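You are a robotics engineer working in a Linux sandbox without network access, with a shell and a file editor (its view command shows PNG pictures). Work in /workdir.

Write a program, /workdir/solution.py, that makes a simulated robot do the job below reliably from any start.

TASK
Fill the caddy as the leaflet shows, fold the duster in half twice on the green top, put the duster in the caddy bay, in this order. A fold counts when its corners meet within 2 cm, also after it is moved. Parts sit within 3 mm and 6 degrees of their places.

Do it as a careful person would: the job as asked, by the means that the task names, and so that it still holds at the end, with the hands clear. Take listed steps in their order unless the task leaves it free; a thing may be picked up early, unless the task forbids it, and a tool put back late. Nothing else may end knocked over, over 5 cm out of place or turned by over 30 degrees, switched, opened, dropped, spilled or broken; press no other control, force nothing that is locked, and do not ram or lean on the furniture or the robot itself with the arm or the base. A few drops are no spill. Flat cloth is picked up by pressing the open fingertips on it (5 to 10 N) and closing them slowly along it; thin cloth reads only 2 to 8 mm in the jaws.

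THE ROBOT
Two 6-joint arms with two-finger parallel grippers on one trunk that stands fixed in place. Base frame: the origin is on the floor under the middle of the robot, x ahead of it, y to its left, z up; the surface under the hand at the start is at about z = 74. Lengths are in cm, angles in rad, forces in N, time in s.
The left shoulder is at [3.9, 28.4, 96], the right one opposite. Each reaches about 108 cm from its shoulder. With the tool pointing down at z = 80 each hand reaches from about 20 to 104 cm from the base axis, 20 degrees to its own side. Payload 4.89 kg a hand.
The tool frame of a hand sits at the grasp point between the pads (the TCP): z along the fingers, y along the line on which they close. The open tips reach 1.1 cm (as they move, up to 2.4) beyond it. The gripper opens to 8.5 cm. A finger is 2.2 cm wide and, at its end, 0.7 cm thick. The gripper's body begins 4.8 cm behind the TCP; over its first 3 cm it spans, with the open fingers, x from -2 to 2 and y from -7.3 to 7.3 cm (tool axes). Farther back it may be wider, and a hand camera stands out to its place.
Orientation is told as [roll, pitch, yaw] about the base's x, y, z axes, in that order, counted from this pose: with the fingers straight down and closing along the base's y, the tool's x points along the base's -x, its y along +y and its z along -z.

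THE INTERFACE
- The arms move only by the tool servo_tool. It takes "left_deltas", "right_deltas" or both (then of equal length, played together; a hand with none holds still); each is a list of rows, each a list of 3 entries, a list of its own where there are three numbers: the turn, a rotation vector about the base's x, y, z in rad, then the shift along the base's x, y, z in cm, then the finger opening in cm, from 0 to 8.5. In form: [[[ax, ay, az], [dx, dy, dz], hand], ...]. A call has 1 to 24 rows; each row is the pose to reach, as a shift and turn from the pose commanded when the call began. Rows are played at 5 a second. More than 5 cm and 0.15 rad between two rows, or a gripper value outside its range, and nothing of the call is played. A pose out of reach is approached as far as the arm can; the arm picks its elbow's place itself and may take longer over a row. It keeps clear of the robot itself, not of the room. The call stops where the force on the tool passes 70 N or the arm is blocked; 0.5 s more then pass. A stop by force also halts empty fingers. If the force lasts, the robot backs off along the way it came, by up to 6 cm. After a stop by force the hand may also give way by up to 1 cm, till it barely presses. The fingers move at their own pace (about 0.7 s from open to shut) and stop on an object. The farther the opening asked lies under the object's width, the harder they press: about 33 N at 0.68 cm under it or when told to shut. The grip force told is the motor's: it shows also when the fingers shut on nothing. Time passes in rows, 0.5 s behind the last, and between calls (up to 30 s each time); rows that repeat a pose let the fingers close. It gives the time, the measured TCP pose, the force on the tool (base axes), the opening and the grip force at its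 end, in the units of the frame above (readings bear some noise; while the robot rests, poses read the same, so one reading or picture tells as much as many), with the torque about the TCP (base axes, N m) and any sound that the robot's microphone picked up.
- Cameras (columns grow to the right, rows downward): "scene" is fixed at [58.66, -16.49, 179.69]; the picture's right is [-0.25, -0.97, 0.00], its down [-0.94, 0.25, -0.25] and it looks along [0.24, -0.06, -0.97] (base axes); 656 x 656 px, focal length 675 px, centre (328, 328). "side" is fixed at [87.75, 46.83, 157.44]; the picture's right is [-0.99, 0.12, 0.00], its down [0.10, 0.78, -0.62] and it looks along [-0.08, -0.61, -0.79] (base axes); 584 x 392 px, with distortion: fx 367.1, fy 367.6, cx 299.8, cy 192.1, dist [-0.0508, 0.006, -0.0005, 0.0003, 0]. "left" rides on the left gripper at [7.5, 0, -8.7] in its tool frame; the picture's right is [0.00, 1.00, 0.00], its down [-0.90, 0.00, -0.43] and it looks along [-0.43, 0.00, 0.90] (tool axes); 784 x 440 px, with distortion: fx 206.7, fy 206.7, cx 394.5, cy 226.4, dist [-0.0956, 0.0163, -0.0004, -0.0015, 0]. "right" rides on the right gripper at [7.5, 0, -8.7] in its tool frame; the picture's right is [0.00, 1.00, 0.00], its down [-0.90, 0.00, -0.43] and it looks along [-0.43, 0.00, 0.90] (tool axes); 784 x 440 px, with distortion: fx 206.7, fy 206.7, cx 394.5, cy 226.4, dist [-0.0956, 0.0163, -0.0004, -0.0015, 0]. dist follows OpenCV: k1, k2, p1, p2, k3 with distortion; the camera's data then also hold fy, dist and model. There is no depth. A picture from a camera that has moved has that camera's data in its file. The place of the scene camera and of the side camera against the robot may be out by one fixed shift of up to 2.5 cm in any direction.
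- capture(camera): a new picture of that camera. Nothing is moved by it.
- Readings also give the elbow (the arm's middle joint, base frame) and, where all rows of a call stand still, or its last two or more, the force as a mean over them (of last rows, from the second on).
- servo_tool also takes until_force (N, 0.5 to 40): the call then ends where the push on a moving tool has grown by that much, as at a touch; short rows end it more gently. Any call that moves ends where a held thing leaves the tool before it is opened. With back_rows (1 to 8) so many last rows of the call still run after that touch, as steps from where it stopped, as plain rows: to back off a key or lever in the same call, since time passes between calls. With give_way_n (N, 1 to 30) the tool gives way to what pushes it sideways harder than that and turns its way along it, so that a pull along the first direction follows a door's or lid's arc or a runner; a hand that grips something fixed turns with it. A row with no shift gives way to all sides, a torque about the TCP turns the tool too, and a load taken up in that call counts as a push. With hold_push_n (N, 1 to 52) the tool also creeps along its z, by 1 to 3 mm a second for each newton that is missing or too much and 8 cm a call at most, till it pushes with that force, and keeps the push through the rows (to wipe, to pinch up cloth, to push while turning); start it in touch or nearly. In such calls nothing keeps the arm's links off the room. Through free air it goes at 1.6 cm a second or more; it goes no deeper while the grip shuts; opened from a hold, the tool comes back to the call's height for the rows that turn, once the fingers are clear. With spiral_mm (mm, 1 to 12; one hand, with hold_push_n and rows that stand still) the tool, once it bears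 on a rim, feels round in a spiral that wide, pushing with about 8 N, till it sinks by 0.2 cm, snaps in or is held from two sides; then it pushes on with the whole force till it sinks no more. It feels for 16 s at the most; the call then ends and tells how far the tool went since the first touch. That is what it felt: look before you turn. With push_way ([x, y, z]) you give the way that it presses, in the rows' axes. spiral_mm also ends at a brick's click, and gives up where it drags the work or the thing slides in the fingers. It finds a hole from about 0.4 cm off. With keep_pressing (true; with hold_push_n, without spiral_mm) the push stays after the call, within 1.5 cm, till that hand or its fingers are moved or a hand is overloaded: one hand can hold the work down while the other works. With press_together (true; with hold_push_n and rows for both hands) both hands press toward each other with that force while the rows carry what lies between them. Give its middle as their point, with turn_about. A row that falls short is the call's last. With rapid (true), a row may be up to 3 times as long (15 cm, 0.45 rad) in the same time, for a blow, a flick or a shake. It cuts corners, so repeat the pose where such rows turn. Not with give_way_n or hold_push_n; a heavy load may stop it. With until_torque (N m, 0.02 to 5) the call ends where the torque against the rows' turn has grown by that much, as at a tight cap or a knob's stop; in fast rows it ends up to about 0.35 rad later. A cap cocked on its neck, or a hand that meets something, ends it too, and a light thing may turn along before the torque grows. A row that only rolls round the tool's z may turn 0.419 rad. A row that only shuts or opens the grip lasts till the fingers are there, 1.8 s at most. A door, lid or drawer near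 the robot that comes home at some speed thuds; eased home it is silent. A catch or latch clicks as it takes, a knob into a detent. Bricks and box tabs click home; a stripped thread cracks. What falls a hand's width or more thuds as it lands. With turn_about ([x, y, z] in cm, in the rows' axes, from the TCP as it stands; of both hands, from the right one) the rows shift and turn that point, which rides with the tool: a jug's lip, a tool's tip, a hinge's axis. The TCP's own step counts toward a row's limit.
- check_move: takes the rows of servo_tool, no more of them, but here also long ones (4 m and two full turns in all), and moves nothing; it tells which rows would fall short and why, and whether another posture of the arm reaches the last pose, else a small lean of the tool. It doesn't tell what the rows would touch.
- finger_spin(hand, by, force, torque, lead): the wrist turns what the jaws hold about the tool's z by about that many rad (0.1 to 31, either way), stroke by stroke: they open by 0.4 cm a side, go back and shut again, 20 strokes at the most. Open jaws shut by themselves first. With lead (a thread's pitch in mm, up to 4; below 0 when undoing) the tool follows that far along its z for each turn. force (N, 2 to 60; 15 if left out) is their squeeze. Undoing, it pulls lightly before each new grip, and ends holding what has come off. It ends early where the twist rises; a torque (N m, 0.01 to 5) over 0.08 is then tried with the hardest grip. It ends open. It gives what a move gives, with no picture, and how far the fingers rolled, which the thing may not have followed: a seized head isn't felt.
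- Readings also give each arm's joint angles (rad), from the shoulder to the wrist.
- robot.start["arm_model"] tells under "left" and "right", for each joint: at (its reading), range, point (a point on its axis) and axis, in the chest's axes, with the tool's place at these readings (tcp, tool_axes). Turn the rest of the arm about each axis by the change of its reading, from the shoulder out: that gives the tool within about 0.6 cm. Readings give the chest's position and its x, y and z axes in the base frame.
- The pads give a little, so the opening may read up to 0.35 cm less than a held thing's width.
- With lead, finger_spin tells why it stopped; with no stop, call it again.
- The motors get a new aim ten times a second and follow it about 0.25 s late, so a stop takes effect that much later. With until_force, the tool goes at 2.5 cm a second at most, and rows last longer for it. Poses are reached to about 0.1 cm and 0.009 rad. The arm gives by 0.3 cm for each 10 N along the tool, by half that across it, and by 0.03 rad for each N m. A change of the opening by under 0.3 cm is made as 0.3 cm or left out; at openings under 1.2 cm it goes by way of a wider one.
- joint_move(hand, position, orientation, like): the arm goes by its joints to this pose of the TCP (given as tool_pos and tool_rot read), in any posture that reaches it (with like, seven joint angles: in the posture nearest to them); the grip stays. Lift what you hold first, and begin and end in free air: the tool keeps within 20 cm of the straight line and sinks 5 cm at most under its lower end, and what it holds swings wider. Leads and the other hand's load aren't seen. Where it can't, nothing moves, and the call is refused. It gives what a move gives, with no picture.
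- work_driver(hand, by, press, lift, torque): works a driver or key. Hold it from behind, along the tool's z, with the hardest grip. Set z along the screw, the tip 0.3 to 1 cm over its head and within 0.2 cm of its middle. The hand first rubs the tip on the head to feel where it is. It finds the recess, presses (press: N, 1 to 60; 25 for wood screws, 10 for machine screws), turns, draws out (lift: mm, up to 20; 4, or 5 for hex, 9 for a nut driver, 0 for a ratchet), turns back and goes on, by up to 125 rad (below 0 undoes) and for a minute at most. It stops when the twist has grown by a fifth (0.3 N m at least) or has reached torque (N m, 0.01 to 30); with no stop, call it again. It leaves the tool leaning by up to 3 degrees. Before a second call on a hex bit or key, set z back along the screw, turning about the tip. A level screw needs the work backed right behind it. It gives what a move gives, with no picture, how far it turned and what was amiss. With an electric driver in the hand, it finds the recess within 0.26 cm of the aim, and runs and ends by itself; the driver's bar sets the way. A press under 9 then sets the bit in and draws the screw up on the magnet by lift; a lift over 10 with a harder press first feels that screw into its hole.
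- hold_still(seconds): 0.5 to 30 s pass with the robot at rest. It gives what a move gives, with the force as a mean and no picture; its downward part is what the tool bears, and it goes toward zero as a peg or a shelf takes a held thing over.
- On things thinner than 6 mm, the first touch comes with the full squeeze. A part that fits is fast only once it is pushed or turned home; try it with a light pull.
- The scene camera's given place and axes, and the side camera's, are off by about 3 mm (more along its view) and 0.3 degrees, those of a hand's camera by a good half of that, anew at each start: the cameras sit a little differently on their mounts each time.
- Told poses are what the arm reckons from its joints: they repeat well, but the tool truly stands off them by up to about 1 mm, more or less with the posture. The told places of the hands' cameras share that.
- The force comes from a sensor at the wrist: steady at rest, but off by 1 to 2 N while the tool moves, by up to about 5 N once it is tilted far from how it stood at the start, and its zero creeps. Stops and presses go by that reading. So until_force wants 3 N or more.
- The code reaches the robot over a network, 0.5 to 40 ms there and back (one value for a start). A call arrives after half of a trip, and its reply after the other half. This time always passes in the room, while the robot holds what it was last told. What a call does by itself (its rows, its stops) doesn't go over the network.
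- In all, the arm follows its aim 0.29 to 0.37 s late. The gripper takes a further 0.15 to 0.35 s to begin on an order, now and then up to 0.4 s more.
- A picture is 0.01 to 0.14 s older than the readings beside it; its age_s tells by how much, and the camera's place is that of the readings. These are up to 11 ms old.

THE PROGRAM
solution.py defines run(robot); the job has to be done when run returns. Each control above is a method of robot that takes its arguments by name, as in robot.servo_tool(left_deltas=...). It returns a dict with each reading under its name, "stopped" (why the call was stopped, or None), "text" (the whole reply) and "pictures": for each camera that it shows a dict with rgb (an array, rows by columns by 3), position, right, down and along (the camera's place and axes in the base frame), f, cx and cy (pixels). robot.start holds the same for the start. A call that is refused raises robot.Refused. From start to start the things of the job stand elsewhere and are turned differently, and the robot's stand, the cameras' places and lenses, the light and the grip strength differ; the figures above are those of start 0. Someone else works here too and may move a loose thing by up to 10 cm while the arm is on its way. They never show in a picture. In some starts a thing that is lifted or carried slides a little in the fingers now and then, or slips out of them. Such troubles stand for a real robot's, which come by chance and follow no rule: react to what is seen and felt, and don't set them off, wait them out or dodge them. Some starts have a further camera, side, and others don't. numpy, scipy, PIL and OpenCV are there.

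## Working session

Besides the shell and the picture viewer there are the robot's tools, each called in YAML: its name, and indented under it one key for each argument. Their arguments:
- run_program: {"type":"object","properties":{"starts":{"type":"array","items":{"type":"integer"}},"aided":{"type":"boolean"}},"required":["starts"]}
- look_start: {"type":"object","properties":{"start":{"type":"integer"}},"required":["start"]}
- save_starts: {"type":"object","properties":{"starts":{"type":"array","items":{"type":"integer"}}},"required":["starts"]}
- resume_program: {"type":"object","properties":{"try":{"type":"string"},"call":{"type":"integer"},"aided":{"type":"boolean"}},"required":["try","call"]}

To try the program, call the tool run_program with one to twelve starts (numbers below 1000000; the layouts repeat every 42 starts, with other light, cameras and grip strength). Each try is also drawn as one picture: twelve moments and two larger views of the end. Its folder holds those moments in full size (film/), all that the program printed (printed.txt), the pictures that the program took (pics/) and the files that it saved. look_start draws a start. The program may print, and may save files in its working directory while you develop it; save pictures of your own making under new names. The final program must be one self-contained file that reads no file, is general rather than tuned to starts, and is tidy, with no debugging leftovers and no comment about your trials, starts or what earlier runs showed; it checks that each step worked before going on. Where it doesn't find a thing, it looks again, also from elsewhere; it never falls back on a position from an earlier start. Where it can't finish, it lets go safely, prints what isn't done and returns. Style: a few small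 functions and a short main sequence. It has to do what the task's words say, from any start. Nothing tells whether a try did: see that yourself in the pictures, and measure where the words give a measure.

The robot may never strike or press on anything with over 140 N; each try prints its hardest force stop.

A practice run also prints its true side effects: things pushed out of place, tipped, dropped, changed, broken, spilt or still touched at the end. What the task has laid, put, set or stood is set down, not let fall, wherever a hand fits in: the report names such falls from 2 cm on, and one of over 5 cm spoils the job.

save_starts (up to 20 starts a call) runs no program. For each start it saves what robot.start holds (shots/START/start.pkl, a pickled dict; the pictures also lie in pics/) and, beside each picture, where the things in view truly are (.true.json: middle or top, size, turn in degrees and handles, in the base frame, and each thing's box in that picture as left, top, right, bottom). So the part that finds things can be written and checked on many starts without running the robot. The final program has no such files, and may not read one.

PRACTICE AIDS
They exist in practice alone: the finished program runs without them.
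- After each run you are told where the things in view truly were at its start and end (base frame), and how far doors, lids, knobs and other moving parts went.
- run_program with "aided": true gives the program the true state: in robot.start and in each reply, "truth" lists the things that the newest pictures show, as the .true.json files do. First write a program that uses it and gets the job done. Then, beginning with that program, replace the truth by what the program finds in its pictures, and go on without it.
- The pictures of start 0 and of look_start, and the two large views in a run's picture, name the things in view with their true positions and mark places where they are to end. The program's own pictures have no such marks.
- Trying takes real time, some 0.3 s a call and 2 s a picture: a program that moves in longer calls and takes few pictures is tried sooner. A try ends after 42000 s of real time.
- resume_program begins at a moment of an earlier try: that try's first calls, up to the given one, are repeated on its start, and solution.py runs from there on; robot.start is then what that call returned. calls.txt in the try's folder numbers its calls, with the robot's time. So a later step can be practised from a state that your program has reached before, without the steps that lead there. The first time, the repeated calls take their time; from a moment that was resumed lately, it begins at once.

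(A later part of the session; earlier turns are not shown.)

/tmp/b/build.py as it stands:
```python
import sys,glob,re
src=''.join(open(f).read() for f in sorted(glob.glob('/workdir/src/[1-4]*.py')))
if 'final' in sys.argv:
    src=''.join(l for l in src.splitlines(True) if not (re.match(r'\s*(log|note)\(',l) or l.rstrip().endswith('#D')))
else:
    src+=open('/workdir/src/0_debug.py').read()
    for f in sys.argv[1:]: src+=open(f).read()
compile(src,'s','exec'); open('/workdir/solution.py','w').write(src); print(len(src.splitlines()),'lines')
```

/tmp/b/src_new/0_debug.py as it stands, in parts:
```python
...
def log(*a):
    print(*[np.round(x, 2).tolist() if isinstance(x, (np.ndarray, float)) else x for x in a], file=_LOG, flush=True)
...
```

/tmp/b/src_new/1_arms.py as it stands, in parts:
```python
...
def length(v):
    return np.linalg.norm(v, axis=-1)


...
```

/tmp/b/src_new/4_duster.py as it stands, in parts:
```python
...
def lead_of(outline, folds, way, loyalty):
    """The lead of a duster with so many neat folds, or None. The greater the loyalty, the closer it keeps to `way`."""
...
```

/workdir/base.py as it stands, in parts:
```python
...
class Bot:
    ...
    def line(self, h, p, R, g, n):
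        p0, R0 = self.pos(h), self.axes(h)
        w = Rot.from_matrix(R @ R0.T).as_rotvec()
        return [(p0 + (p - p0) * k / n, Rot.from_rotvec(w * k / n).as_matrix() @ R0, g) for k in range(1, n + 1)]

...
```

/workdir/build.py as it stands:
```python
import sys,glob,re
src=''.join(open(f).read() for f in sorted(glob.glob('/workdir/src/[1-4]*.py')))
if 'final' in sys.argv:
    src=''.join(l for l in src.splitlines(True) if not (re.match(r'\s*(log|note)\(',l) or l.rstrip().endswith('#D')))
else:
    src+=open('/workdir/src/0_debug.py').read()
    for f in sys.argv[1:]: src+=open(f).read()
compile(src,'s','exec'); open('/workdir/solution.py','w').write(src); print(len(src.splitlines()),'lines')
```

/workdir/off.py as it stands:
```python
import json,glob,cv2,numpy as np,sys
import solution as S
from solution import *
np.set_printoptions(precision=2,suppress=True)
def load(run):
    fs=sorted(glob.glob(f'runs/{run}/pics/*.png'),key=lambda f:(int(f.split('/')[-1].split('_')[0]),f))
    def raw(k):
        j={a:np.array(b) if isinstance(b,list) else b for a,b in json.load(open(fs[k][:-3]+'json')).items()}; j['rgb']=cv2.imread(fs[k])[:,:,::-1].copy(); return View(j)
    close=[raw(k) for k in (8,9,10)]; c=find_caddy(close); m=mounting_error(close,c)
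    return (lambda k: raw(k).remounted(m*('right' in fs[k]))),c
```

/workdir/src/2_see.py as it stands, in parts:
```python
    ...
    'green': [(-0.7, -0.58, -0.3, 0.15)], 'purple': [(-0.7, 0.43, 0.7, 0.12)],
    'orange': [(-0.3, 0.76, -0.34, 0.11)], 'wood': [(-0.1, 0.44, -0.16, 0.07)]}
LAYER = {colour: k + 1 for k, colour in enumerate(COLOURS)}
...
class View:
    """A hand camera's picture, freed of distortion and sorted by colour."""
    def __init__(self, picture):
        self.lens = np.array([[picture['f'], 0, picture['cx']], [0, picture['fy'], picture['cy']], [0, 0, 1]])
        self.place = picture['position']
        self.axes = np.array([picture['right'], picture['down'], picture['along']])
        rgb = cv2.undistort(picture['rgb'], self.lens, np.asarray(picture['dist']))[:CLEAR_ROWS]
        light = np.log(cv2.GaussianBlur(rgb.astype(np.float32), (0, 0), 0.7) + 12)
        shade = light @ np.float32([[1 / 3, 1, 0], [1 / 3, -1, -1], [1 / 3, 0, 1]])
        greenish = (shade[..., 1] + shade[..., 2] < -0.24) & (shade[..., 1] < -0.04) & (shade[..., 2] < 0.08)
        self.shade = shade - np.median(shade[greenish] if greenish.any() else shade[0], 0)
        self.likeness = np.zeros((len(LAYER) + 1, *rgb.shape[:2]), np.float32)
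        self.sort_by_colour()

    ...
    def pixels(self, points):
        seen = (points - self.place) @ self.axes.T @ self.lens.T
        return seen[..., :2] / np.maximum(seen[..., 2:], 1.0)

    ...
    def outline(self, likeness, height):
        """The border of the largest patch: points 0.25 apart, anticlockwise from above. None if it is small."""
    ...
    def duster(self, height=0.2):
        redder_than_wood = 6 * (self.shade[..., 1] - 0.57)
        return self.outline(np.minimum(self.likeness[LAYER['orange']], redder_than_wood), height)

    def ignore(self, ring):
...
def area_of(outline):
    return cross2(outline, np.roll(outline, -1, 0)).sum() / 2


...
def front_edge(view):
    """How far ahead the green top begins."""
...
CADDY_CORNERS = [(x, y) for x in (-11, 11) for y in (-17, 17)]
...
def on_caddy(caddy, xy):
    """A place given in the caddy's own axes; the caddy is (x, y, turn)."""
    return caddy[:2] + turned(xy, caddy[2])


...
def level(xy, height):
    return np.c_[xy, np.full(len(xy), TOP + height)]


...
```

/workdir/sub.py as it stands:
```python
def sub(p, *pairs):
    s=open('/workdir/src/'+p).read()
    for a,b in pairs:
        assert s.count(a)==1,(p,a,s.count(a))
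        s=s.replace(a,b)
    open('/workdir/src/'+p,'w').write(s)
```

run_program:
  starts: [300,301,302,303,304,305,306,307,308,309,310,311]

```text
start 300: the program ran to its end; ended at 1583 s after 735 calls; force stops 0; side effects: none; picture: runs/074_start300/film.png
truly, at the start (base frame, cm): caddy middle [72.4, -32.6, 75.1], turned 178.0 degrees; cyan ink pot middle [84.9, 3.5, 76.1], turned -32.0 degrees; magenta ink pot middle [75.4, -8.6, 76.1], turned 79.0 degrees; yellow ink pot middle [61.7, 8.7, 76.1], turned -135.0 degrees; black ink pot middle [57.2, -2.5, 76.1], turned 173.0 degrees; stand magnifier middle [70.8, 2.4, 76.4], turned -96.0 degrees; dropper bottle middle [92.8, -16.3, 77.5], turned -34.0 degrees; small dabber middle [69.3, 13.7, 76.6], turned -75.0 degrees; round proof stamp middle [84.5, 11.2, 76.5], turned -95.0 degrees; marking crayon middle [88.4, -3.8, 76.3], turned -116.0 degrees; duster middle [69.0, 43.5, 75.9], its own corners [[72.8, 42.4, 74.1], [76.6, 39.2, 76.4], [66.3, 50.0, 74.1], [68.5, 53.0, 74.1]], 23% lying open; green top top [87.0, 10.0, 74.0], turned -90.0 degrees; caddy bay top [72.1, -38.7, 74.8], turned 178.0 degrees
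truly, at the end (base frame, cm): caddy middle [72.4, -32.6, 75.1], turned 178.0 degrees; cyan ink pot middle [80.5, -25.6, 76.9], turned -96.0 degrees; magenta ink pot middle [75.3, -25.4, 76.9], turned 20.0 degrees; yellow ink pot middle [70.2, -25.2, 76.9], turned 151.0 degrees; black ink pot middle [65.0, -25.0, 76.9], turned 116.0 degrees; stand magnifier middle [81.2, -19.3, 77.2], turned -89.0 degrees; dropper bottle middle [76.3, -19.2, 78.3], turned -25.0 degrees; small dabber middle [72.6, -19.0, 77.4], turned -99.0 degrees; round proof stamp middle [64.6, -18.7, 77.3], turned -112.0 degrees; marking crayon middle [69.0, -19.0, 77.1], turned -124.0 degrees; duster middle [71.4, -37.6, 75.2], its own corners [[64.3, -30.7, 74.9], [64.4, -30.7, 75.1], [64.6, -31.2, 75.3], [65.1, -31.1, 75.4]], 27% lying open; green top top [87.0, 10.0, 74.0], turned -90.0 degrees; caddy bay top [72.2, -38.6, 74.8], turned 178.0 degrees

start 301: the program ran to its end; ended at 942 s after 475 calls; force stops 0; side effects: none; picture: runs/074_start301/film.png
truly, at the start (base frame, cm): caddy middle [75.3, -33.7, 75.1], turned -104.0 degrees; cyan ink pot middle [89.6, 5.1, 76.1], turned -179.0 degrees; magenta ink pot middle [82.6, 9.5, 76.1], turned 2.0 degrees; yellow ink pot middle [74.5, 4.5, 76.1], turned 168.0 degrees; black ink pot middle [78.1, -9.2, 76.1], turned 97.0 degrees; stand magnifier middle [70.4, -11.5, 76.4], turned -108.0 degrees; dropper bottle middle [60.3, -8.3, 77.5], turned -127.0 degrees; small dabber middle [88.0, -9.2, 76.6], turned 138.0 degrees; round proof stamp middle [86.9, 21.7, 76.5], turned 101.0 degrees; marking crayon middle [87.7, -13.9, 76.3], turned 97.0 degrees; duster middle [74.1, 34.1, 76.3], its own corners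 [[76.1, 33.6, 74.1], [81.5, 32.3, 75.0], [63.6, 32.2, 74.1], [71.1, 46.6, 74.1]], 23% lying open; green top top [87.0, 0.0, 74.0], turned -90.0 degrees; caddy bay top [81.2, -35.2, 74.8], turned -104.0 degrees
truly, at the end (base frame, cm): caddy middle [75.1, -33.7, 75.1], turned -104.0 degrees; cyan ink pot middle [70.1, -24.4, 76.9], turned -171.0 degrees; magenta ink pot middle [68.9, -29.4, 76.9], turned 10.0 degrees; yellow ink pot middle [67.5, -34.5, 76.9], turned 178.0 degrees; black ink pot middle [66.2, -39.5, 76.9], turned 16.0 degrees; stand magnifier middle [64.1, -22.4, 77.2], turned -117.0 degrees; dropper bottle middle [63.0, -26.9, 78.3], turned -51.0 degrees; small dabber middle [62.0, -30.7, 77.4], turned 174.0 degrees; round proof stamp middle [59.9, -38.5, 77.3], turned 49.0 degrees; marking crayon middle [61.0, -34.1, 77.1], turned 179.0 degrees; duster middle [79.8, -35.5, 75.2], its own corners [[71.8, -40.9, 75.1], [71.6, -41.0, 74.9], [71.6, -40.3, 75.3], [71.5, -40.6, 75.1]], 27% lying open; green top top [87.0, 0.0, 74.0], turned -90.0 degrees; caddy bay top [81.0, -35.3, 74.8], turned -104.0 degrees

start 302: the program ran to its end; ended at 897 s after 431 calls; force stops 0; side effects: none; picture: runs/074_start302/film.png
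truly, at the start (base frame, cm): caddy middle [82.4, -54.6, 75.1], turned -85.0 degrees; cyan ink pot middle [90.4, -34.5, 76.1], turned -45.0 degrees; magenta ink pot middle [91.6, 5.4, 76.1], turned 38.0 degrees; yellow ink pot middle [68.9, -26.8, 76.1], turned 134.0 degrees; black ink pot middle [83.8, -19.8, 76.1], turned -70.0 degrees; stand magnifier middle [67.8, -15.5, 76.4], turned 70.0 degrees; dropper bottle middle [81.9, -6.5, 77.5], turned 37.0 degrees; small dabber middle [87.4, -11.3, 76.6], turned 85.0 degrees; round proof stamp middle [90.6, -6.2, 76.5], turned 80.0 degrees; marking crayon middle [74.6, -8.9, 76.3], turned 17.0 degrees; duster middle [79.0, 24.3, 76.2], its own corners [[81.0, 23.0, 74.1], [83.8, 19.7, 75.8], [69.5, 27.7, 74.1], [80.0, 35.4, 74.1]], 22% lying open; green top top [92.0, -10.0, 74.0], turned -90.0 degrees; caddy bay top [88.4, -54.1, 74.8], turned -85.0 degrees
truly, at the end (base frame, cm): caddy middle [82.5, -54.8, 75.1], turned -85.0 degrees; cyan ink pot middle [74.7, -47.7, 76.9], turned 3.0 degrees; magenta ink pot middle [75.1, -52.8, 76.9], turned -33.0 degrees; yellow ink pot middle [75.6, -58.0, 76.9], turned 89.0 degrees; black ink pot middle [76.1, -63.2, 76.9], turned -125.0 degrees; stand magnifier middle [68.5, -47.7, 77.2], turned 46.0 degrees; dropper bottle middle [68.9, -52.4, 78.3], turned -80.0 degrees; small dabber middle [69.1, -56.2, 77.4], turned 12.0 degrees; round proof stamp middle [69.9, -64.3, 77.3], turned 30.0 degrees; marking crayon middle [69.5, -59.8, 77.1], turned -91.0 degrees; duster middle [87.9, -53.1, 75.2], its own corners [[80.3, -47.3, 75.1], [80.3, -47.1, 74.9], [80.6, -46.8, 75.3], [80.3, -46.9, 75.1]], 27% lying open; green top top [92.0, -10.0, 74.0], turned -90.0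 degrees; caddy bay top [88.6, -54.3, 74.8], turned -85.0 degrees

start 303: the program ran to its end; ended at 895 s after 448 calls; force stops 0; side effects: none; picture: runs/074_start303/film.png
truly, at the start (base frame, cm): caddy middle [81.2, -39.1, 75.1], turned -171.0 degrees; cyan ink pot middle [101.9, -8.6, 76.1], turned 118.0 degrees; magenta ink pot middle [82.4, -9.5, 76.1], turned 2.0 degrees; yellow ink pot middle [64.0, -1.4, 76.1], turned 179.0 degrees; black ink pot middle [80.3, 10.3, 76.1], turned -120.0 degrees; stand magnifier middle [70.0, -10.4, 76.4], turned 23.0 degrees; dropper bottle middle [79.1, 2.4, 77.5], turned -103.0 degrees; small dabber middle [91.4, -1.2, 76.6], turned 110.0 degrees; round proof stamp middle [88.5, -14.0, 76.5], turned -24.0 degrees; marking crayon middle [83.3, -1.4, 76.3], turned 63.0 degrees; duster middle [86.6, 32.4, 76.4], its own corners [[89.0, 32.7, 74.4], [94.9, 28.4, 74.6], [78.5, 32.2, 74.1], [86.8, 43.0, 74.1]], 24% lying open; green top top [97.0, 0.0, 74.0], turned -90.0 degrees; caddy bay top [82.1, -45.2, 74.8], turned -171.0 degrees
truly, at the end (base frame, cm): caddy middle [81.3, -39.2, 75.1], turned -171.0 degrees; cyan ink pot middle [87.8, -30.8, 76.9], turned 74.0 degrees; magenta ink pot middle [82.6, -31.7, 76.9], turned -52.0 degrees; yellow ink pot middle [77.5, -32.5, 76.9], turned 127.0 degrees; black ink pot middle [72.5, -33.3, 76.9], turned -166.0 degrees; stand magnifier middle [87.3, -24.6, 77.2], turned 50.0 degrees; dropper bottle middle [82.7, -25.3, 78.3], turned -97.0 degrees; small dabber middle [78.9, -26.0, 77.4], turned 95.0 degrees; round proof stamp middle [70.9, -27.3, 77.3], turned -31.0 degrees; marking crayon middle [75.2, -26.6, 77.1], turned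 62.0 degrees; duster middle [81.1, -44.4, 75.2], its own corners [[73.9, -38.9, 75.5], [73.2, -38.9, 75.2], [73.2, -38.6, 75.0], [73.4, -38.4, 74.9]], 27% lying open; green top top [97.0, 0.0, 74.0], turned -90.0 degrees; caddy bay top [82.2, -45.2, 74.8], turned -171.0 degrees

start 304: the program ran to its end; ended at 852 s after 436 calls; force stops 0; side effects: none; picture: runs/074_start304/film.png
truly, at the start (base frame, cm): caddy middle [72.3, -55.8, 75.1], turned -167.0 degrees; cyan ink pot middle [61.3, -22.2, 76.1], turned 11.0 degrees; magenta ink pot middle [93.1, -15.7, 76.1], turned 172.0 degrees; yellow ink pot middle [57.0, -32.3, 76.1], turned -20.0 degrees; black ink pot middle [89.7, -26.2, 76.1], turned -22.0 degrees; stand magnifier middle [78.4, -7.6, 76.4], turned 47.0 degrees; dropper bottle middle [65.4, -32.7, 77.5], turned -35.0 degrees; small dabber middle [77.1, -25.4, 76.6], turned 96.0 degrees; round proof stamp middle [75.5, -32.3, 76.5], turned -12.0 degrees; marking crayon middle [73.2, -15.6, 76.3], turned 86.0 degrees; duster middle [73.7, 6.3, 76.3], its own corners [[75.8, 2.1, 74.1], [78.0, -1.9, 76.2], [61.9, 9.1, 74.3], [77.1, 14.2, 74.1]], 24% lying open; green top top [87.0, -20.0, 74.0], turned -90.0 degrees; caddy bay top [73.7, -61.7, 74.8], turned -167.0 degrees
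truly, at the end (base frame, cm): caddy middle [72.3, -55.8, 75.1], turned -167.0 degrees; cyan ink pot middle [78.2, -47.0, 76.9], turned -20.0 degrees; magenta ink pot middle [73.1, -48.2, 76.9], turned 139.0 degrees; yellow ink pot middle [68.1, -49.5, 76.9], turned -51.0 degrees; black ink pot middle [63.1, -50.7, 76.9], turned -42.0 degrees; stand magnifier middle [77.2, -40.8, 77.2], turned 81.0 degrees; dropper bottle middle [72.6, -41.9, 78.3], turned 3.0 degrees; small dabber middle [68.8, -42.9, 77.4], turned 92.0 degrees; round proof stamp middle [61.0, -44.7, 77.3], turned -16.0 degrees; marking crayon middle [65.3, -43.7, 77.1], turned 96.0 degrees; duster middle [72.9, -60.9, 75.2], its own corners [[65.4, -55.1, 75.3], [65.2, -55.1, 75.1], [64.6, -56.5, 75.1], [64.3, -56.2, 74.9]], 28% lying open; green top top [87.0, -20.0, 74.0], turned -90.0 degrees; caddy bay top [73.7, -61.8, 74.8], turned -167.0 degrees

start 305: the program ran to its end; ended at 922 s after 454 calls; force stops 0; side effects: none; picture: runs/074_start305/film.png
truly, at the start (base frame, cm): caddy middle [72.6, -39.7, 75.1], turned -165.0 degrees; cyan ink pot middle [93.5, 0.4, 76.1], turned 33.0 degrees; magenta ink pot middle [90.9, -22.0, 76.1], turned 94.0 degrees; yellow ink pot middle [74.8, -13.8, 76.1], turned -117.0 degrees; black ink pot middle [92.0, -14.9, 76.1], turned -169.0 degrees; stand magnifier middle [80.0, -2.0, 76.4], turned -91.0 degrees; dropper bottle middle [65.6, -3.6, 77.5], turned 173.0 degrees; small dabber middle [93.6, 9.1, 76.6], turned -111.0 degrees; round proof stamp middle [93.7, -6.8, 76.5], turned 18.0 degrees; marking crayon middle [80.0, -11.0, 76.3], turned 2.0 degrees; duster middle [70.4, 25.1, 76.5], its own corners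 [[73.8, 24.7, 74.1], [75.9, 16.2, 75.2], [70.4, 32.4, 74.4], [72.3, 36.1, 74.1]], 22% lying open; green top top [92.0, -10.0, 74.0], turned -90.0 degrees; caddy bay top [74.1, -45.6, 74.8], turned -165.0 degrees
truly, at the end (base frame, cm): caddy middle [72.6, -39.8, 75.1], turned -166.0 degrees; cyan ink pot middle [78.5, -30.8, 76.9], turned -13.0 degrees; magenta ink pot middle [73.4, -32.1, 76.9], turned 66.0 degrees; yellow ink pot middle [68.4, -33.4, 76.9], turned -154.0 degrees; black ink pot middle [63.2, -34.7, 76.9], turned 166.0 degrees; stand magnifier middle [77.3, -24.7, 77.2], turned -63.0 degrees; dropper bottle middle [72.7, -25.8, 78.3], turned -176.0 degrees; small dabber middle [69.0, -26.9, 77.4], turned -146.0 degrees; round proof stamp middle [61.3, -28.7, 77.3], turned 5.0 degrees; marking crayon middle [65.6, -27.7, 77.1], turned 10.0 degrees; duster middle [73.0, -44.9, 75.1], its own corners [[64.4, -40.2, 75.0], [64.6, -40.2, 74.9], [64.9, -39.8, 75.3], [64.7, -39.9, 75.1]], 27% lying open; green top top [92.0, -10.0, 74.0], turned -90.0 degrees; caddy bay top [74.1, -45.7, 74.8], turned -166.0 degrees

start 306: the program ran to its end; ended at 1171 s after 562 calls; force stops 0; side effects: none; picture: runs/074_start306/film.png
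truly, at the start (base frame, cm): caddy middle [82.5, -47.4, 75.1], turned -74.0 degrees; cyan ink pot middle [82.2, -17.5, 76.1], turned 127.0 degrees; magenta ink pot middle [82.4, -1.6, 76.1], turned -17.0 degrees; yellow ink pot middle [78.3, -25.2, 76.1], turned 168.0 degrees; black ink pot middle [95.9, -21.3, 76.1], turned -110.0 degrees; stand magnifier middle [89.2, -13.8, 76.4], turned 166.0 degrees; dropper bottle middle [96.4, -9.7, 77.5], turned 46.0 degrees; small dabber middle [82.4, -9.1, 76.6], turned -123.0 degrees; round proof stamp middle [68.5, -21.7, 76.5], turned -82.0 degrees; marking crayon middle [89.7, -26.6, 76.3], turned 54.0 degrees; duster middle [77.7, 20.2, 76.2], its own corners [[82.3, 19.9, 74.1], [82.8, 11.3, 77.1], [75.6, 28.8, 74.1], [79.5, 28.3, 74.1]], 21% lying open; green top top [92.0, -15.0, 74.0], turned -90.0 degrees; caddy bay top [88.4, -45.8, 74.8], turned -74.0 degrees
truly, at the end (base frame, cm): caddy middle [82.6, -47.5, 75.1], turned -74.0 degrees; cyan ink pot middle [73.5, -41.9, 76.9], turned 173.0 degrees; magenta ink pot middle [74.9, -46.8, 76.9], turned -72.0 degrees; yellow ink pot middle [76.4, -51.9, 76.9], turned 132.0 degrees; black ink pot middle [77.8, -56.9, 76.9], turned -147.0 degrees; stand magnifier middle [67.4, -43.2, 77.2], turned 143.0 degrees; dropper bottle middle [68.7, -47.7, 78.3], turned -54.0 degrees; small dabber middle [69.6, -51.4, 77.4], turned 163.0 degrees; round proof stamp middle [71.9, -59.1, 77.3], turned -114.0 degrees; marking crayon middle [70.7, -54.9, 77.1], turned -25.0 degrees; duster middle [87.5, -44.8, 75.2], its own corners [[78.7, -40.3, 74.9], [78.6, -40.7, 75.0], [79.1, -40.8, 75.2], [79.1, -40.6, 75.3]], 27% lying open; green top top [92.0, -15.0, 74.0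], turned -90.0 degrees; caddy bay top [88.4, -45.8, 74.8], turned -74.0 degrees

start 307: the program ran to its end; ended at 1062 s after 499 calls; force stops 0; side effects: none; picture: runs/074_start307/film.png
truly, at the start (base frame, cm): caddy middle [75.3, -51.7, 75.1], turned -71.0 degrees; cyan ink pot middle [94.0, -19.8, 76.1], turned -53.0 degrees; magenta ink pot middle [91.3, -11.8, 76.1], turned -11.0 degrees; yellow ink pot middle [77.2, -31.9, 76.1], turned 20.0 degrees; black ink pot middle [72.8, -18.3, 76.1], turned -52.0 degrees; stand magnifier middle [56.3, -20.3, 76.4], turned 119.0 degrees; dropper bottle middle [78.7, -11.4, 77.5], turned -106.0 degrees; small dabber middle [79.5, -5.8, 76.6], turned -119.0 degrees; round proof stamp middle [71.2, -25.2, 76.5], turned -18.0 degrees; marking crayon middle [83.4, -20.4, 76.3], turned 126.0 degrees; duster middle [66.9, 17.3, 76.1], its own corners [[69.9, 15.3, 74.1], [75.1, 11.4, 76.0], [64.0, 24.1, 76.6], [65.7, 29.6, 74.1]], 21% lying open; green top top [87.0, -20.0, 74.0], turned -90.0 degrees; caddy bay top [81.0, -49.8, 74.8], turned -71.0 degrees
truly, at the end (base frame, cm): caddy middle [75.4, -51.7, 75.1], turned -71.0 degrees; cyan ink pot middle [66.0, -46.6, 76.9], turned -102.0 degrees; magenta ink pot middle [67.8, -51.5, 76.9], turned -56.0 degrees; yellow ink pot middle [69.4, -56.4, 76.9], turned -7.0 degrees; black ink pot middle [71.1, -61.4, 76.9], turned -96.0 degrees; stand magnifier middle [60.0, -48.1, 77.2], turned 88.0 degrees; dropper bottle middle [61.5, -52.6, 78.3], turned 151.0 degrees; small dabber middle [62.6, -56.2, 77.4], turned 171.0 degrees; round proof stamp middle [65.2, -64.1, 77.3], turned -53.0 degrees; marking crayon middle [63.9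, -59.7, 77.1], turned 45.0 degrees; duster middle [80.7, -48.7, 75.3], its own corners [[71.6, -45.0, 74.9], [72.1, -44.5, 75.4], [71.7, -45.0, 75.3], [71.7, -45.3, 75.1]], 26% lying open; green top top [87.0, -20.0, 74.0], turned -90.0 degrees; caddy bay top [81.2, -49.8, 74.8], turned -71.0 degrees

start 308: the program ran to its end; ended at 1071 s after 551 calls; force stops 0; side effects: none; picture: runs/074_start308/film.png
truly, at the start (base frame, cm): caddy middle [73.9, -58.4, 75.1], turned 172.0 degrees; cyan ink pot middle [79.6, -6.1, 76.1], turned -69.0 degrees; magenta ink pot middle [86.7, -10.9, 76.1], turned -175.0 degrees; yellow ink pot middle [81.1, -22.3, 76.1], turned 20.0 degrees; black ink pot middle [65.3, -26.4, 76.1], turned -126.0 degrees; stand magnifier middle [91.5, -25.1, 76.4], turned -91.0 degrees; dropper bottle middle [99.1, -31.0, 77.5], turned -132.0 degrees; small dabber middle [68.5, -20.2, 76.6], turned -60.0 degrees; round proof stamp middle [96.3, -6.1, 76.5], turned 162.0 degrees; marking crayon middle [86.9, -27.6, 76.3], turned 157.0 degrees; duster middle [71.3, 14.4, 75.8], its own corners [[75.1, 13.5, 74.1], [79.3, 8.7, 77.2], [69.4, 20.7, 75.5], [68.2, 22.4, 74.1]], 26% lying open; green top top [92.0, -20.0, 74.0], turned -90.0 degrees; caddy bay top [73.1, -64.4, 74.8], turned 172.0 degrees
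truly, at the end (base frame, cm): caddy middle [73.9, -58.4, 75.1], turned 172.0 degrees; cyan ink pot middle [82.6, -52.4, 76.9], turned -130.0 degrees; magenta ink pot middle [77.5, -51.7, 76.9], turned 139.0 degrees; yellow ink pot middle [72.4, -50.9, 76.9], turned 157.0 degrees; black ink pot middle [67.3, -50.2, 76.9], turned -169.0 degrees; stand magnifier middle [84.1, -46.2, 77.2], turned -67.0 degrees; dropper bottle middle [79.3, -45.6, 78.3], turned -119.0 degrees; small dabber middle [75.5, -45.0, 77.4], turned -80.0 degrees; round proof stamp middle [67.6, -43.9, 77.3], turned 137.0 degrees; marking crayon middle [72.0, -44.5, 77.1], turned 158.0 degrees; duster middle [72.9, -63.3, 75.2], its own corners [[67.1, -56.0, 75.4], [66.9, -56.0, 75.2], [66.5, -56.0, 75.1], [66.4, -55.9, 74.9]], 27% lying open; green top top [92.0, -20.0, 74.0], turned -90.0 degrees; caddy bay top [73.1, -64.4, 74.8], turned 172.0 degrees

start 309: the program ran to its end; ended at 703 s after 338 calls; force stops 0; side effects: proof cloth on the floor; picture: runs/074_start309/film.png
truly, at the start (base frame, cm): caddy middle [71.2, -52.5, 75.1], turned -179.0 degrees; cyan ink pot middle [87.8, -38.6, 76.1], turned -78.0 degrees; magenta ink pot middle [76.5, -20.8, 76.1], turned 6.0 degrees; yellow ink pot middle [65.6, -24.2, 76.1], turned 0.0 degrees; black ink pot middle [56.5, -28.2, 76.1], turned -121.0 degrees; stand magnifier middle [86.7, -27.6, 76.4], turned 95.0 degrees; dropper bottle middle [71.4, -27.8, 77.5], turned 23.0 degrees; small dabber middle [85.9, -19.1, 76.6], turned -120.0 degrees; round proof stamp middle [93.4, -2.9, 76.5], turned -138.0 degrees; marking crayon middle [91.2, 11.5, 76.3], turned 73.0 degrees; duster middle [75.7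, 19.8, 76.2], its own corners [[78.3, 18.6, 74.1], [80.4, 12.6, 74.1], [66.5, 22.4, 74.1], [76.4, 28.9, 74.4]], 23% lying open; green top top [87.0, -10.0, 74.0], turned -90.0 degrees; caddy bay top [71.3, -58.6, 74.8], turned -179.0 degrees
truly, at the end (base frame, cm): caddy middle [71.4, -52.8, 75.1], turned -180.0 degrees; cyan ink pot middle [79.2, -45.5, 76.9], turned -109.0 degrees; magenta ink pot middle [74.0, -45.5, 76.9], turned -40.0 degrees; yellow ink pot middle [68.8, -45.5, 76.9], turned -45.0 degrees; black ink pot middle [63.6, -45.6, 76.9], turned -148.0 degrees; stand magnifier middle [79.6, -39.2, 77.2], turned 131.0 degrees; dropper bottle middle [74.8, -39.3, 78.3], turned 44.0 degrees; small dabber middle [71.0, -39.3, 77.4], turned -137.0 degrees; round proof stamp middle [63.0, -39.4, 77.3], turned -164.0 degrees; marking crayon middle [67.5, -39.3, 77.1], turned 47.0 degrees; duster middle [48.4, 4.4, 1.4], its own corners [[43.5, -6.4, 0.6], [51.1, 9.7, 0.1], [51.1, 20.5, 1.3], [38.2, 3.9, 0.1]], 28% lying open; green top top [87.0, -10.0, 74.0], turned -90.0 degrees; caddy bay top [71.5, -58.9, 74.8], turned -180.0 degrees
Stopped: the duster was not found. Not done: fold the duster twice and put it in the bay; check that the parts still sit in their holes

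start 310: the program ran to its end; ended at 1129 s after 534 calls; force stops 0; side effects: none; picture: runs/074_start310/film.png
truly, at the start (base frame, cm): caddy middle [71.7, -33.1, 75.1], turned -100.0 degrees; cyan ink pot middle [74.2, -3.4, 76.1], turned -85.0 degrees; magenta ink pot middle [90.2, 17.5, 76.1], turned 112.0 degrees; yellow ink pot middle [82.0, -1.6, 76.1], turned -110.0 degrees; black ink pot middle [58.9, -4.9, 76.1], turned 137.0 degrees; stand magnifier middle [81.7, -12.5, 76.4], turned -124.0 degrees; dropper bottle middle [94.0, -12.0, 77.5], turned -120.0 degrees; small dabber middle [79.6, 6.8, 76.6], turned 33.0 degrees; round proof stamp middle [65.9, -7.9, 76.5], turned -111.0 degrees; marking crayon middle [71.6, -8.9, 76.3], turned -43.0 degrees; duster middle [68.1, 34.7, 76.5], its own corners [[70.4, 34.8, 74.4], [76.7, 29.4, 75.1], [58.4, 35.9, 74.1], [66.7, 44.0, 74.2]], 24% lying open; green top top [87.0, 0.0, 74.0], turned -90.0 degrees; caddy bay top [77.7, -34.1, 74.8], turned -100.0 degrees
truly, at the end (base frame, cm): caddy middle [72.0, -32.9, 75.1], turned -101.0 degrees; cyan ink pot middle [66.4, -23.9, 76.9], turned -74.0 degrees; magenta ink pot middle [65.3, -29.0, 76.9], turned 106.0 degrees; yellow ink pot middle [64.4, -34.2, 76.9], turned -90.0 degrees; black ink pot middle [63.5, -39.2, 76.9], turned 53.0 degrees; stand magnifier middle [60.2, -22.3, 77.2], turned -130.0 degrees; dropper bottle middle [59.4, -27.1, 78.3], turned -36.0 degrees; small dabber middle [58.7, -30.7, 77.4], turned 72.0 degrees; round proof stamp middle [57.3, -38.7, 77.3], turned -146.0 degrees; marking crayon middle [58.0, -34.2, 77.1], turned 29.0 degrees; duster middle [76.9, -35.0, 75.2], its own corners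 [[68.9, -40.2, 75.5], [69.1, -40.7, 75.4], [69.0, -40.2, 75.1], [68.7, -40.4, 74.9]], 27% lying open; green top top [87.0, 0.0, 74.0], turned -90.0 degrees; caddy bay top [78.0, -34.0, 74.8], turned -101.0 degrees

start 311: the program ran to its end; ended at 1182 s after 569 calls; force stops 0; side effects: none; picture: runs/074_start311/film.png
truly, at the start (base frame, cm): caddy middle [78.4, -48.5, 75.1], turned 107.0 degrees; cyan ink pot middle [93.6, -26.0, 76.1], turned 17.0 degrees; magenta ink pot middle [100.2, -6.2, 76.1], turned -96.0 degrees; yellow ink pot middle [64.2, -17.9, 76.1], turned -12.0 degrees; black ink pot middle [70.6, -13.5, 76.1], turned -15.0 degrees; stand magnifier middle [73.9, -26.6, 76.4], turned 133.0 degrees; dropper bottle middle [81.2, -12.5, 77.5], turned 2.0 degrees; small dabber middle [103.3, 4.5, 76.6], turned 168.0 degrees; round proof stamp middle [88.0, -14.6, 76.5], turned -127.0 degrees; marking crayon middle [93.3, -17.0, 76.3], turned 168.0 degrees; duster middle [79.3, 26.6, 76.4], its own corners [[82.2, 25.2, 74.1], [86.0, 20.3, 76.9], [78.4, 32.5, 77.8], [82.2, 38.7, 74.1]], 22% lying open; green top top [92.0, -10.0, 74.0], turned -90.0 degrees; caddy bay top [72.6, -50.3, 74.8], turned 107.0 degrees
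truly, at the end (base frame, cm): caddy middle [78.7, -48.5, 75.1], turned 107.0 degrees; cyan ink pot middle [87.8, -53.8, 76.9], turned -5.0 degrees; magenta ink pot middle [86.4, -48.8, 76.9], turned 107.0 degrees; yellow ink pot middle [84.7, -43.8, 76.9], turned -44.0 degrees; black ink pot middle [83.3, -38.9, 76.9], turned -50.0 degrees; stand magnifier middle [94.0, -52.5, 77.2], turned 96.0 degrees; dropper bottle middle [92.5, -47.9, 78.3], turned -63.0 degrees; small dabber middle [91.4, -44.3, 77.4], turned 88.0 degrees; round proof stamp middle [89.2, -36.6, 77.3], turned -152.0 degrees; marking crayon middle [90.4, -40.8, 77.1], turned 100.0 degrees; duster middle [72.1, -49.3, 75.2], its own corners [[63.2, -45.6, 75.1], [63.1, -45.2, 74.9], [64.0, -44.9, 75.3], [63.5, -45.0, 75.1]], 28% lying open; green top top [92.0, -10.0, 74.0], turned -90.0 degrees; caddy bay top [72.8, -50.3, 74.8], turned 107.0 degrees
```

```bash
cd /workdir; ls runs/074_start309/film | head -14 | paste -sd' '; python - <<'E'
import glob,json,cv2,numpy as np
run='074_start309'
fs=sorted(glob.glob(f'runs/{run}/pics/*.png'),key=lambda f:(int(f.split('/')[-1].split('_')[0]),f))
caps=[l.split()[:2] for l in open(f'runs/{run}/calls.txt') if 'capture' in l]
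print(len(fs),len(caps))
n=22
print([(len(fs)-n+i,c[0],c[1]) for i,c in enumerate(caps[-n:])])
ims=[cv2.resize(cv2.imread(f)[:300,170:620],(240,160),interpolation=cv2.INTER_AREA) for f in fs[-18:-8]]
cv2.imwrite('v/m.png',np.vstack([np.hstack(ims[:5]),np.hstack(ims[5:])]))
E
```

```text
00_0s.png 01_28s.png 02_75s.png 03_106s.png 04_137s.png 05_174s.png 06_222s.png 07_279s.png 08_352s.png 09_473s.png 10_588s.png 11_703s.png
77 73
[(55, '186', '362.2'), (56, '188', '364.3'), (57, '194', '377.9'), (58, '201', '404.6'), (59, '203', '406.7'), (60, '206', '413.3'), (61, '215', '431.9'), (62, '241', '494.8'), (63, '249', '511.1'), (64, '269', '565.8'), (65, '295', '628.2'), (66, '303', '645.2'), (67, '311', '662.6'), (68, '319', '678.7'), (69, '321', '680.3'), (70, '323', '682.2'), (71, '325', '684.6'), (72, '327', '686.7'), (73, '330', '692.6'), (74, '332', '694.7'), (75, '334', '697.4'), (76, '336', '699.4')]
```

View /workdir/v/m.png

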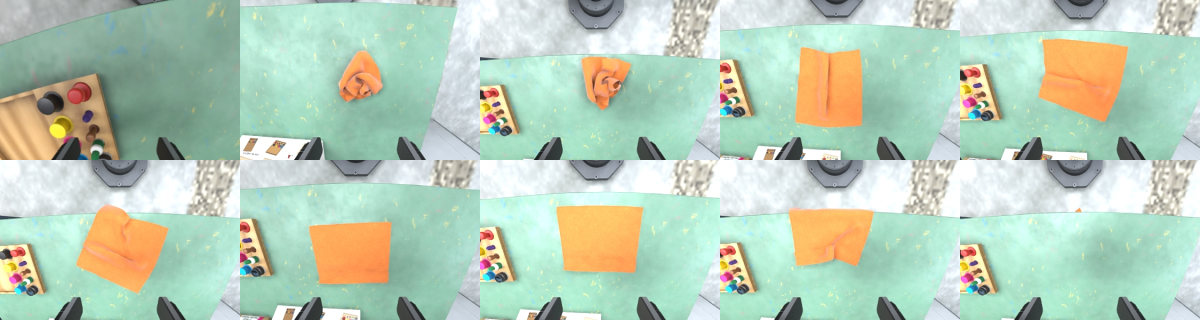

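```bash
cd /workdir; python build.py >/dev/null; cat > t51.py <<'E'
from off import *
V,c=load('074_start309')
ims=[]
for k in (5,11):
    v=V(k); print(k,v.place,front_edge(v))
    fs=sorted(glob.glob(f'runs/074_start309/pics/*.png'),key=lambda f:(int(f.split('/')[-1].split('_')[0]),f))
    j=json.load(open(fs[k][:-3]+'json')); im=cv2.undistort(cv2.imread(fs[k]),v.lens,np.array(j['dist']))[:248]
    m=np.uint8(length(v.shade[...,1:])<0.09)*255
    ims.append(cv2.resize(np.hstack([im,cv2.cvtColor(m,8)]),None,fx=.65,fy=.65,interpolation=cv2.INTER_AREA))
print(v.shade[20:248:22,390])
cv2.imwrite('v/m.png',np.vstack(ims))
E
python t51.py
```

```text
5 [ 73.8  -15.41 112.88] 51.16776759265666
11 [51.83 -3.87 98.91] 51.0075175265205
[[-0.24  0.2   0.16]
 [-0.23  0.2   0.1 ]
 [ 0.26  0.22  0.12]
 [ 0.31  0.21  0.12]
 [ 0.19  0.21  0.11]
 [-0.02  0.    0.  ]
 [-0.05  0.    0.  ]
 [-0.13 -0.01 -0.  ]
 [-0.2  -0.02 -0.01]
 [-0.21 -0.03 -0.01]
 [-0.08 -0.03 -0.02]]
```

View /workdir/v/m.png

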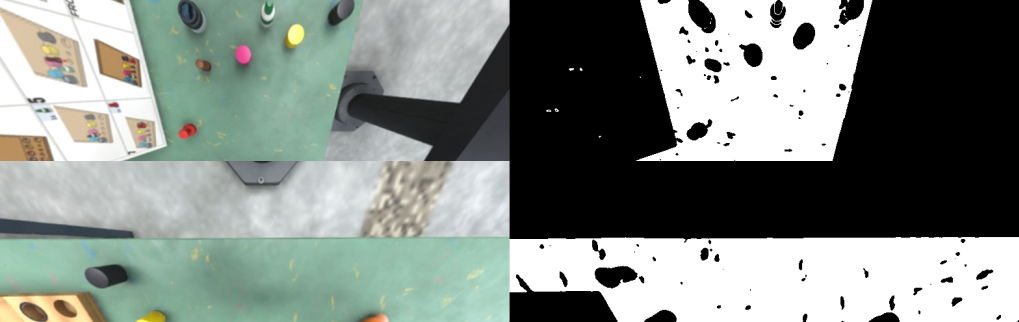

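```bash
cd /workdir; cat > t51.py <<'E'
from off import *
V,c=load('074_start309')
ims=[]
fs=sorted(glob.glob(f'runs/074_start309/pics/*.png'),key=lambda f:(int(f.split('/')[-1].split('_')[0]),f))
for k in range(60,68):
    v=V(k); o=v.duster(); l=lead_of(o,0,0,0.8)
    print(k,o.min(0),o.max(0),round(area_of(o)),l and (l.near,round(l.way,2),round(l.span,1),bool(l.whole)))
    j=json.load(open(fs[k][:-3]+'json')); im=cv2.undistort(cv2.imread(fs[k]),v.lens,np.array(j['dist']))[:248].copy()
    u=np.int32(v.pixels(level(o,.2))); m=u.mean(0).astype(int)
    if k==66: print(im[m[1]-40:m[1]+50:20,m[0]].tolist(),v.shade[m[1]-40:m[1]+50:20,m[0]].round(2).tolist())
    cv2.polylines(im,[u],True,(255,0,0),1); ims.append(im[40:248,280:520])
cv2.imwrite('v/m.png',np.vstack([np.hstack(ims[:4]),np.hstack(ims[4:])]))
E
python t51.py | sed 's/np.float64//g' | cut -c1-330
```

```text
60 [66.15 12.47] [82.32 28.03] 165 (array([71.22, 24.39]), (-0.92), (13.1), False)
61 [52.01 -2.98] [70.91 12.79] 175 (array([53.02,  5.76]), (-0.14), (14.8), False)
62 [ 58.73 -16.77] [87.85 11.22] 555 (array([74.96, 10.19]), (-1.48), (24.5), False)
63 [ 55.29 -17.06] [83.36 14.74] 504 (array([57.55,  0.75]), (0.14), (28.7), False)
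64 [ 52.14 -16.29] [81.14 16.17] 566 (array([54.17,  4.69]), (-0.13), (23.7), False)
65 [ 62.75 -15.87] [86.69 14.2 ] 663 (array([63.23, -1.36]), (0.04), (29.0), True)
66 [63.35 -5.48] [78.8  16.28] 177 (array([67.68,  3.85]), (0.45), (21.0), False)
[[100, 190, 253], [102, 189, 255], [95, 176, 255], [91, 166, 255], [186, 211, 156]] [[-0.20000000298023224, 0.5099999904632568, -0.49000000953674316], [-0.20999999344348907, 0.5400000214576721, -0.47999998927116394], [-0.25, 0.6000000238418579, -0.4699999988079071], [-0.2800000011920929, 0.6499999761581421, -0.46000000834465027]
67 [53.46 -7.67] [69.9  13.71] 180 (array([58.36, -0.13]), (0.58), (18.7), False)
```

View /workdir/v/m.png

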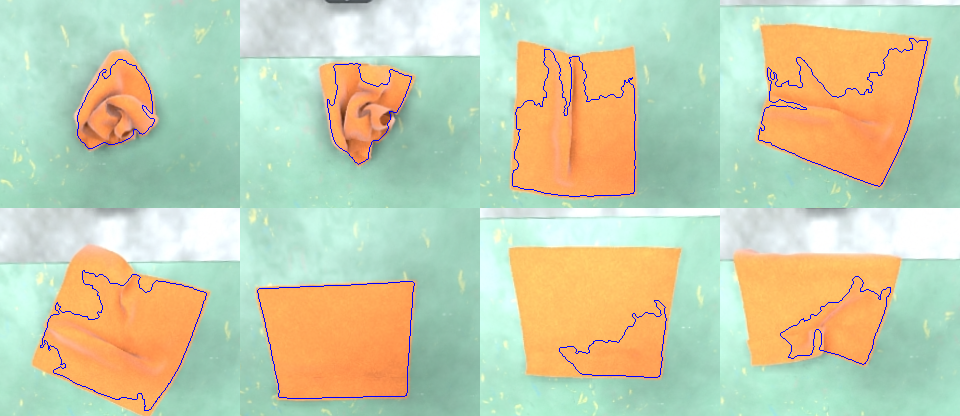

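```bash
cd /workdir; cat > t52.py <<'E'
from off import *
import pickle,os
def pic(f):
    j={a:np.array(b) if isinstance(b,list) else b for a,b in json.load(open(f[:-3]+'json')).items()}; j['rgb']=cv2.imread(f)[:,:,::-1].copy(); return j
View.sort_by_colour=lambda s:None
rng=np.random.default_rng(0); out=[]
def take(v,j,m,kind,name):
    if m.sum()<150: return
    rgb=cv2.undistort(j['rgb'],v.lens,j['dist'])[:248]; i=rng.choice(m.sum(),min(m.sum(),1500),replace=False)
    out.append((kind,name,v.shade[m][i],rgb[m][i]))
def hull(v,P):
    m=np.zeros(v.shade.shape[:2],np.uint8); cv2.fillConvexPoly(m,cv2.convexHull(np.int32(v.pixels(P))),1); return m>0
def dust(v,j,name,c):
    m=np.uint8((v.shade[...,1]>0.25)&(v.shade[...,2]<-0.12))&~hull(v,np.vstack([level(on_caddy(c,np.array(CADDY_CORNERS)*1.15),h) for h in (0,5)]))&hull(v,level(np.array([[50,-25],[100,-25],[100,55],[50,55]]),0))
    n,l,st,_=cv2.connectedComponentsWithStats(cv2.erode(m,np.ones((5,5))))
    if n>1 and st[1:,4].max()>1200: take(v,j,l==1+st[1:,4].argmax(),'d',name)
def wood(v,j,name,c): take(v,j,hull(v,level(on_caddy(c,np.array([[-9.8,-4],[9.8,-4],[9.8,15.8],[-9.8,15.8]])),2.2)),'w',name)
for d in sorted(glob.glob('shots/*')):
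    T={}
    for f in glob.glob(d+'/pics/*.true.json'):
        j=json.load(open(f)); T.update({t['name']:t for t in (j if isinstance(j,list) else j['things'])})
    if 'caddy' not in T: continue
    c=np.r_[T['caddy']['centre'][:2],np.radians(T['caddy'].get('turn',T['caddy'].get('yaw')))]
    for h in ('left','right'):
        j=pic(glob.glob(d+f'/pics/*{h}.png')[0]); v=View(j); dust(v,j,d[6:]+h[0],c); wood(v,j,d[6:]+h[0],c)
for d in sorted(glob.glob('runs/04[8]*')+glob.glob('runs/06[35]*')+glob.glob('runs/07[04]*')):
    fs=sorted(glob.glob(d+'/pics/*.png'),key=lambda f:(int(f.split('/')[-1].split('_')[0]),f))
    for f in [f for f in fs[50:] if 'left' in f][2:14:3]:
        j=pic(f); dust(View(j),j,d[5:]+'l',np.array([80,-50.,0]))
pickle.dump(out,open('dw.pkl','wb'))
E
python t52.py; cat > t53.py <<'E'
import pickle,numpy as np,cv2
np.set_printoptions(precision=2,suppress=True)
o=pickle.load(open('dw.pkl','rb')); im=np.full((300,440,3),255,np.uint8)
H={k:np.histogram2d(*np.vstack([s for a,_,s,_ in o if a==k])[:,[2,1]].T,bins=[150,220],range=[[-.65,.1],[0,1.1]])[0] for k in 'dw'}
f=lambda h:np.clip(np.log1p(h)/5,0,1)
im=np.dstack([1-f(H['d']),1-np.maximum(f(H['d']),f(H['w'])),1-f(H['w'])]); im=cv2.resize(np.uint8(im*255),None,fx=2.5,fy=2.5,interpolation=0)
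for x in np.arange(.1,1.1,.1): cv2.line(im,(int(x*500),0),(int(x*500),375),(160,160,160)); cv2.putText(im,'%.1f'%x,(int(x*500)-10,12),0,.35,0)
for y in np.arange(-.6,.1,.1): cv2.line(im,(0,int((y+.65)*500)),(550,int((y+.65)*500)),(160,160,160)); cv2.putText(im,'%.1f'%y,(0,int((y+.65)*500)),0,.35,0)
cv2.imwrite('v/m.png',im)
D=sorted([(np.percentile(s[:,1],5),n,np.median(s,0),np.median(r,0),(r[:,0]>249).mean().round(2)) for a,n,s,r in o if a=='d'],key=lambda t:t[0]); print(len(D),sum(a=='w' for a,*_ in o))
for t in D[:8]: print(round(t[0],2),*t[1:])
E
python t53.py
```

```text
296 132
0.39 063_start39l [ 0.    0.42 -0.21] [141. 111.  77.] 0.0
0.53 074_start309l [-0.19  0.6  -0.47] [255. 174.  95.] 0.95
0.58 278r [-0.52  0.76 -0.42] [142.  74.  38.] 0.0
0.59 074_start309l [-0.19  0.66 -0.48] [255. 164.  88.] 0.96
0.6 3r [-0.35  0.69 -0.3 ] [162.  88.  45.] 0.0
0.6 210r [-0.28  0.7  -0.35] [184. 100.  52.] 0.0
0.6 216r [-0.53  0.72 -0.42] [117.  64.  32.] 0.0
0.61 200r [-0.52  0.75 -0.44] [145.  75.  35.] 0.0
```

View /workdir/v/m.png

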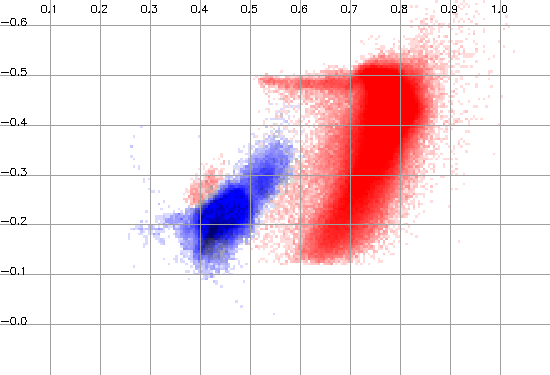

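```bash
cd /workdir; python - <<'E'
from sub import sub
sub('2_see.py',("""    'orange': [(-0.3, 0.76, -0.34, 0.11)], 'wood'""","""    'orange': [(-0.3, 0.76, -0.34, 0.11), (-0.1, 0.52, -0.42, 0.06)], 'wood'"""),
("""        self.likeness = np.zeros((len(LAYER)""","""        self.red_clipped = light[..., 0] > np.log(247)
        self.likeness = np.zeros((len(LAYER)"""),
("""        redder_than_wood = 6 * (self.shade[..., 1] - 0.57)
        return self.outline(np.minimum(self.likeness[LAYER['orange']], redder_than_wood), height)
""",'''        """The duster's outline. It is redder than wood or, where the picture's red is clipped, less blue."""
        unlike_wood = np.maximum(self.shade[..., 1] - 0.57, np.where(self.red_clipped, -0.3 - self.shade[..., 2], -1))
        return self.outline(np.minimum(self.likeness[LAYER['orange']], 6 * unlike_wood), height)
'''))
import pickle,numpy as np,glob,cv2
o=pickle.load(open('dw.pkl','rb'))
for a,n,s,r in o:
    if a=='w' and (r[:,0]>228).sum()>30: print(n,(r[:,0]>228).sum(),np.percentile(s[r[:,0]>228,2],[0,5,50]).round(2))
print('duster B/G medians',np.percentile([np.median(s[:,2]) for a,n,s,r in o if a=='d' and 'start' in n],[1,5,25,50,75,95,99]).round(2))
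G={'left':[],'right':[]}
for d in sorted(glob.glob('runs/04[8]*')+glob.glob('runs/06[35]*')+glob.glob('runs/07[04]*')):
    for h in G:
        g=[]
        for f in sorted(glob.glob(d+f'/pics/*{h}*.png'))[::4]:
            im=cv2.imread(f)[60:240:3,250:540:3].astype(float); m=(im[...,1]>im[...,2]*1.12)&(im[...,1]>im[...,0]*1.02)
            if m.mean()>.2: g.append(np.median(im[...,1][m]))
        G[h].append((int(np.percentile(g,85)),d[14:]))
for h in G: print(h,np.percentile([g for g,_ in G[h]],[0,10,50,90]),sorted(G[h])[-6:])
E
python build.py; python t51.py | sed 's/np.float64//g' | cut -c1-100 | grep -v "^\[\["
```

```text
11l 528 [-0.23 -0.22 -0.2 ]
11r 625 [-0.24 -0.23 -0.2 ]
12l 439 [-0.27 -0.26 -0.24]
200r 178 [-0.24 -0.23 -0.21]
202l 552 [-0.24 -0.23 -0.21]
202r 738 [-0.26 -0.24 -0.21]
204r 55 [-0.22 -0.22 -0.2 ]
206l 703 [-0.25 -0.24 -0.21]
209l 270 [-0.23 -0.22 -0.2 ]
210r 356 [-0.25 -0.24 -0.22]
213r 40 [-0.24 -0.23 -0.21]
219l 181 [-0.4  -0.29 -0.2 ]
221r 269 [-0.23 -0.22 -0.2 ]
225l 71 [-0.22 -0.22 -0.21]
231r 148 [-0.24 -0.23 -0.22]
232r 60 [-0.24 -0.24 -0.23]
239l 443 [-0.24 -0.23 -0.2 ]
240l 1122 [-0.28 -0.25 -0.22]
240r 203 [-0.24 -0.23 -0.22]
241l 544 [-0.24 -0.23 -0.21]
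243r 32 [-0.23 -0.22 -0.21]
244l 124 [-0.22 -0.21 -0.2 ]
244r 49 [-0.19 -0.18 -0.16]
246l 473 [-0.23 -0.22 -0.2 ]
249l 144 [-0.23 -0.22 -0.21]
250l 232 [-0.22 -0.22 -0.21]
251l 669 [-0.24 -0.22 -0.2 ]
252l 569 [-0.27 -0.26 -0.22]
266l 150 [-0.22 -0.22 -0.21]
269l 424 [-0.24 -0.23 -0.21]
271r 482 [-0.25 -0.24 -0.23]
3l 158 [-0.29 -0.21 -0.2 ]
duster B/G medians [-0.49 -0.49 -0.48 -0.46 -0.42 -0.37 -0.36]
left [115.  126.2 141.  160.2] [(161, '127'), (161, '29'), (163, '21'), (164, '34'), (196, '252'), (229, '309')]
right [110.  121.4 138.  154.6] [(155, '121'), (156, '245'), (158, '127'), (159, '132'), (173, '309'), (201, '128')]
1307 lines
60 [65.25 12.48] [82.32 28.04] 173 (array([70.75, 24.11]), (-0.94), (14.4), False)
61 [51.91 -3.8 ] [70.91 12.95] 207 (array([53.13,  4.64]), (-0.09), (17.1), False)
62 [ 57.7  -16.99] [88.03 11.22] 698 (array([ 71.65, -14.08]), (1.37), (29.0), True)
63 [ 53.49 -17.3 ] [83.37 14.95] 704 (array([54.43,  0.66]), (-0.06), (29.1), True)
64 [ 49.97 -18.37] [82.33 16.34] 711 (array([69.08, 11.93]), (-1.9), (28.5), True)
65 [ 62.67 -16.1 ] [86.7 14.2] 671 (array([63.27, -1.5 ]), (0.04), (29.3), True)
66 [ 55.08 -12.85] [78.8  16.51] 669 (array([55.12,  1.95]), (-0.01), (29.4), True)
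67 [ 50.54 -14.35] [69.9  14.59] 488 (array([50.61,  0.24]), (-0.01), (29.0), False)
```

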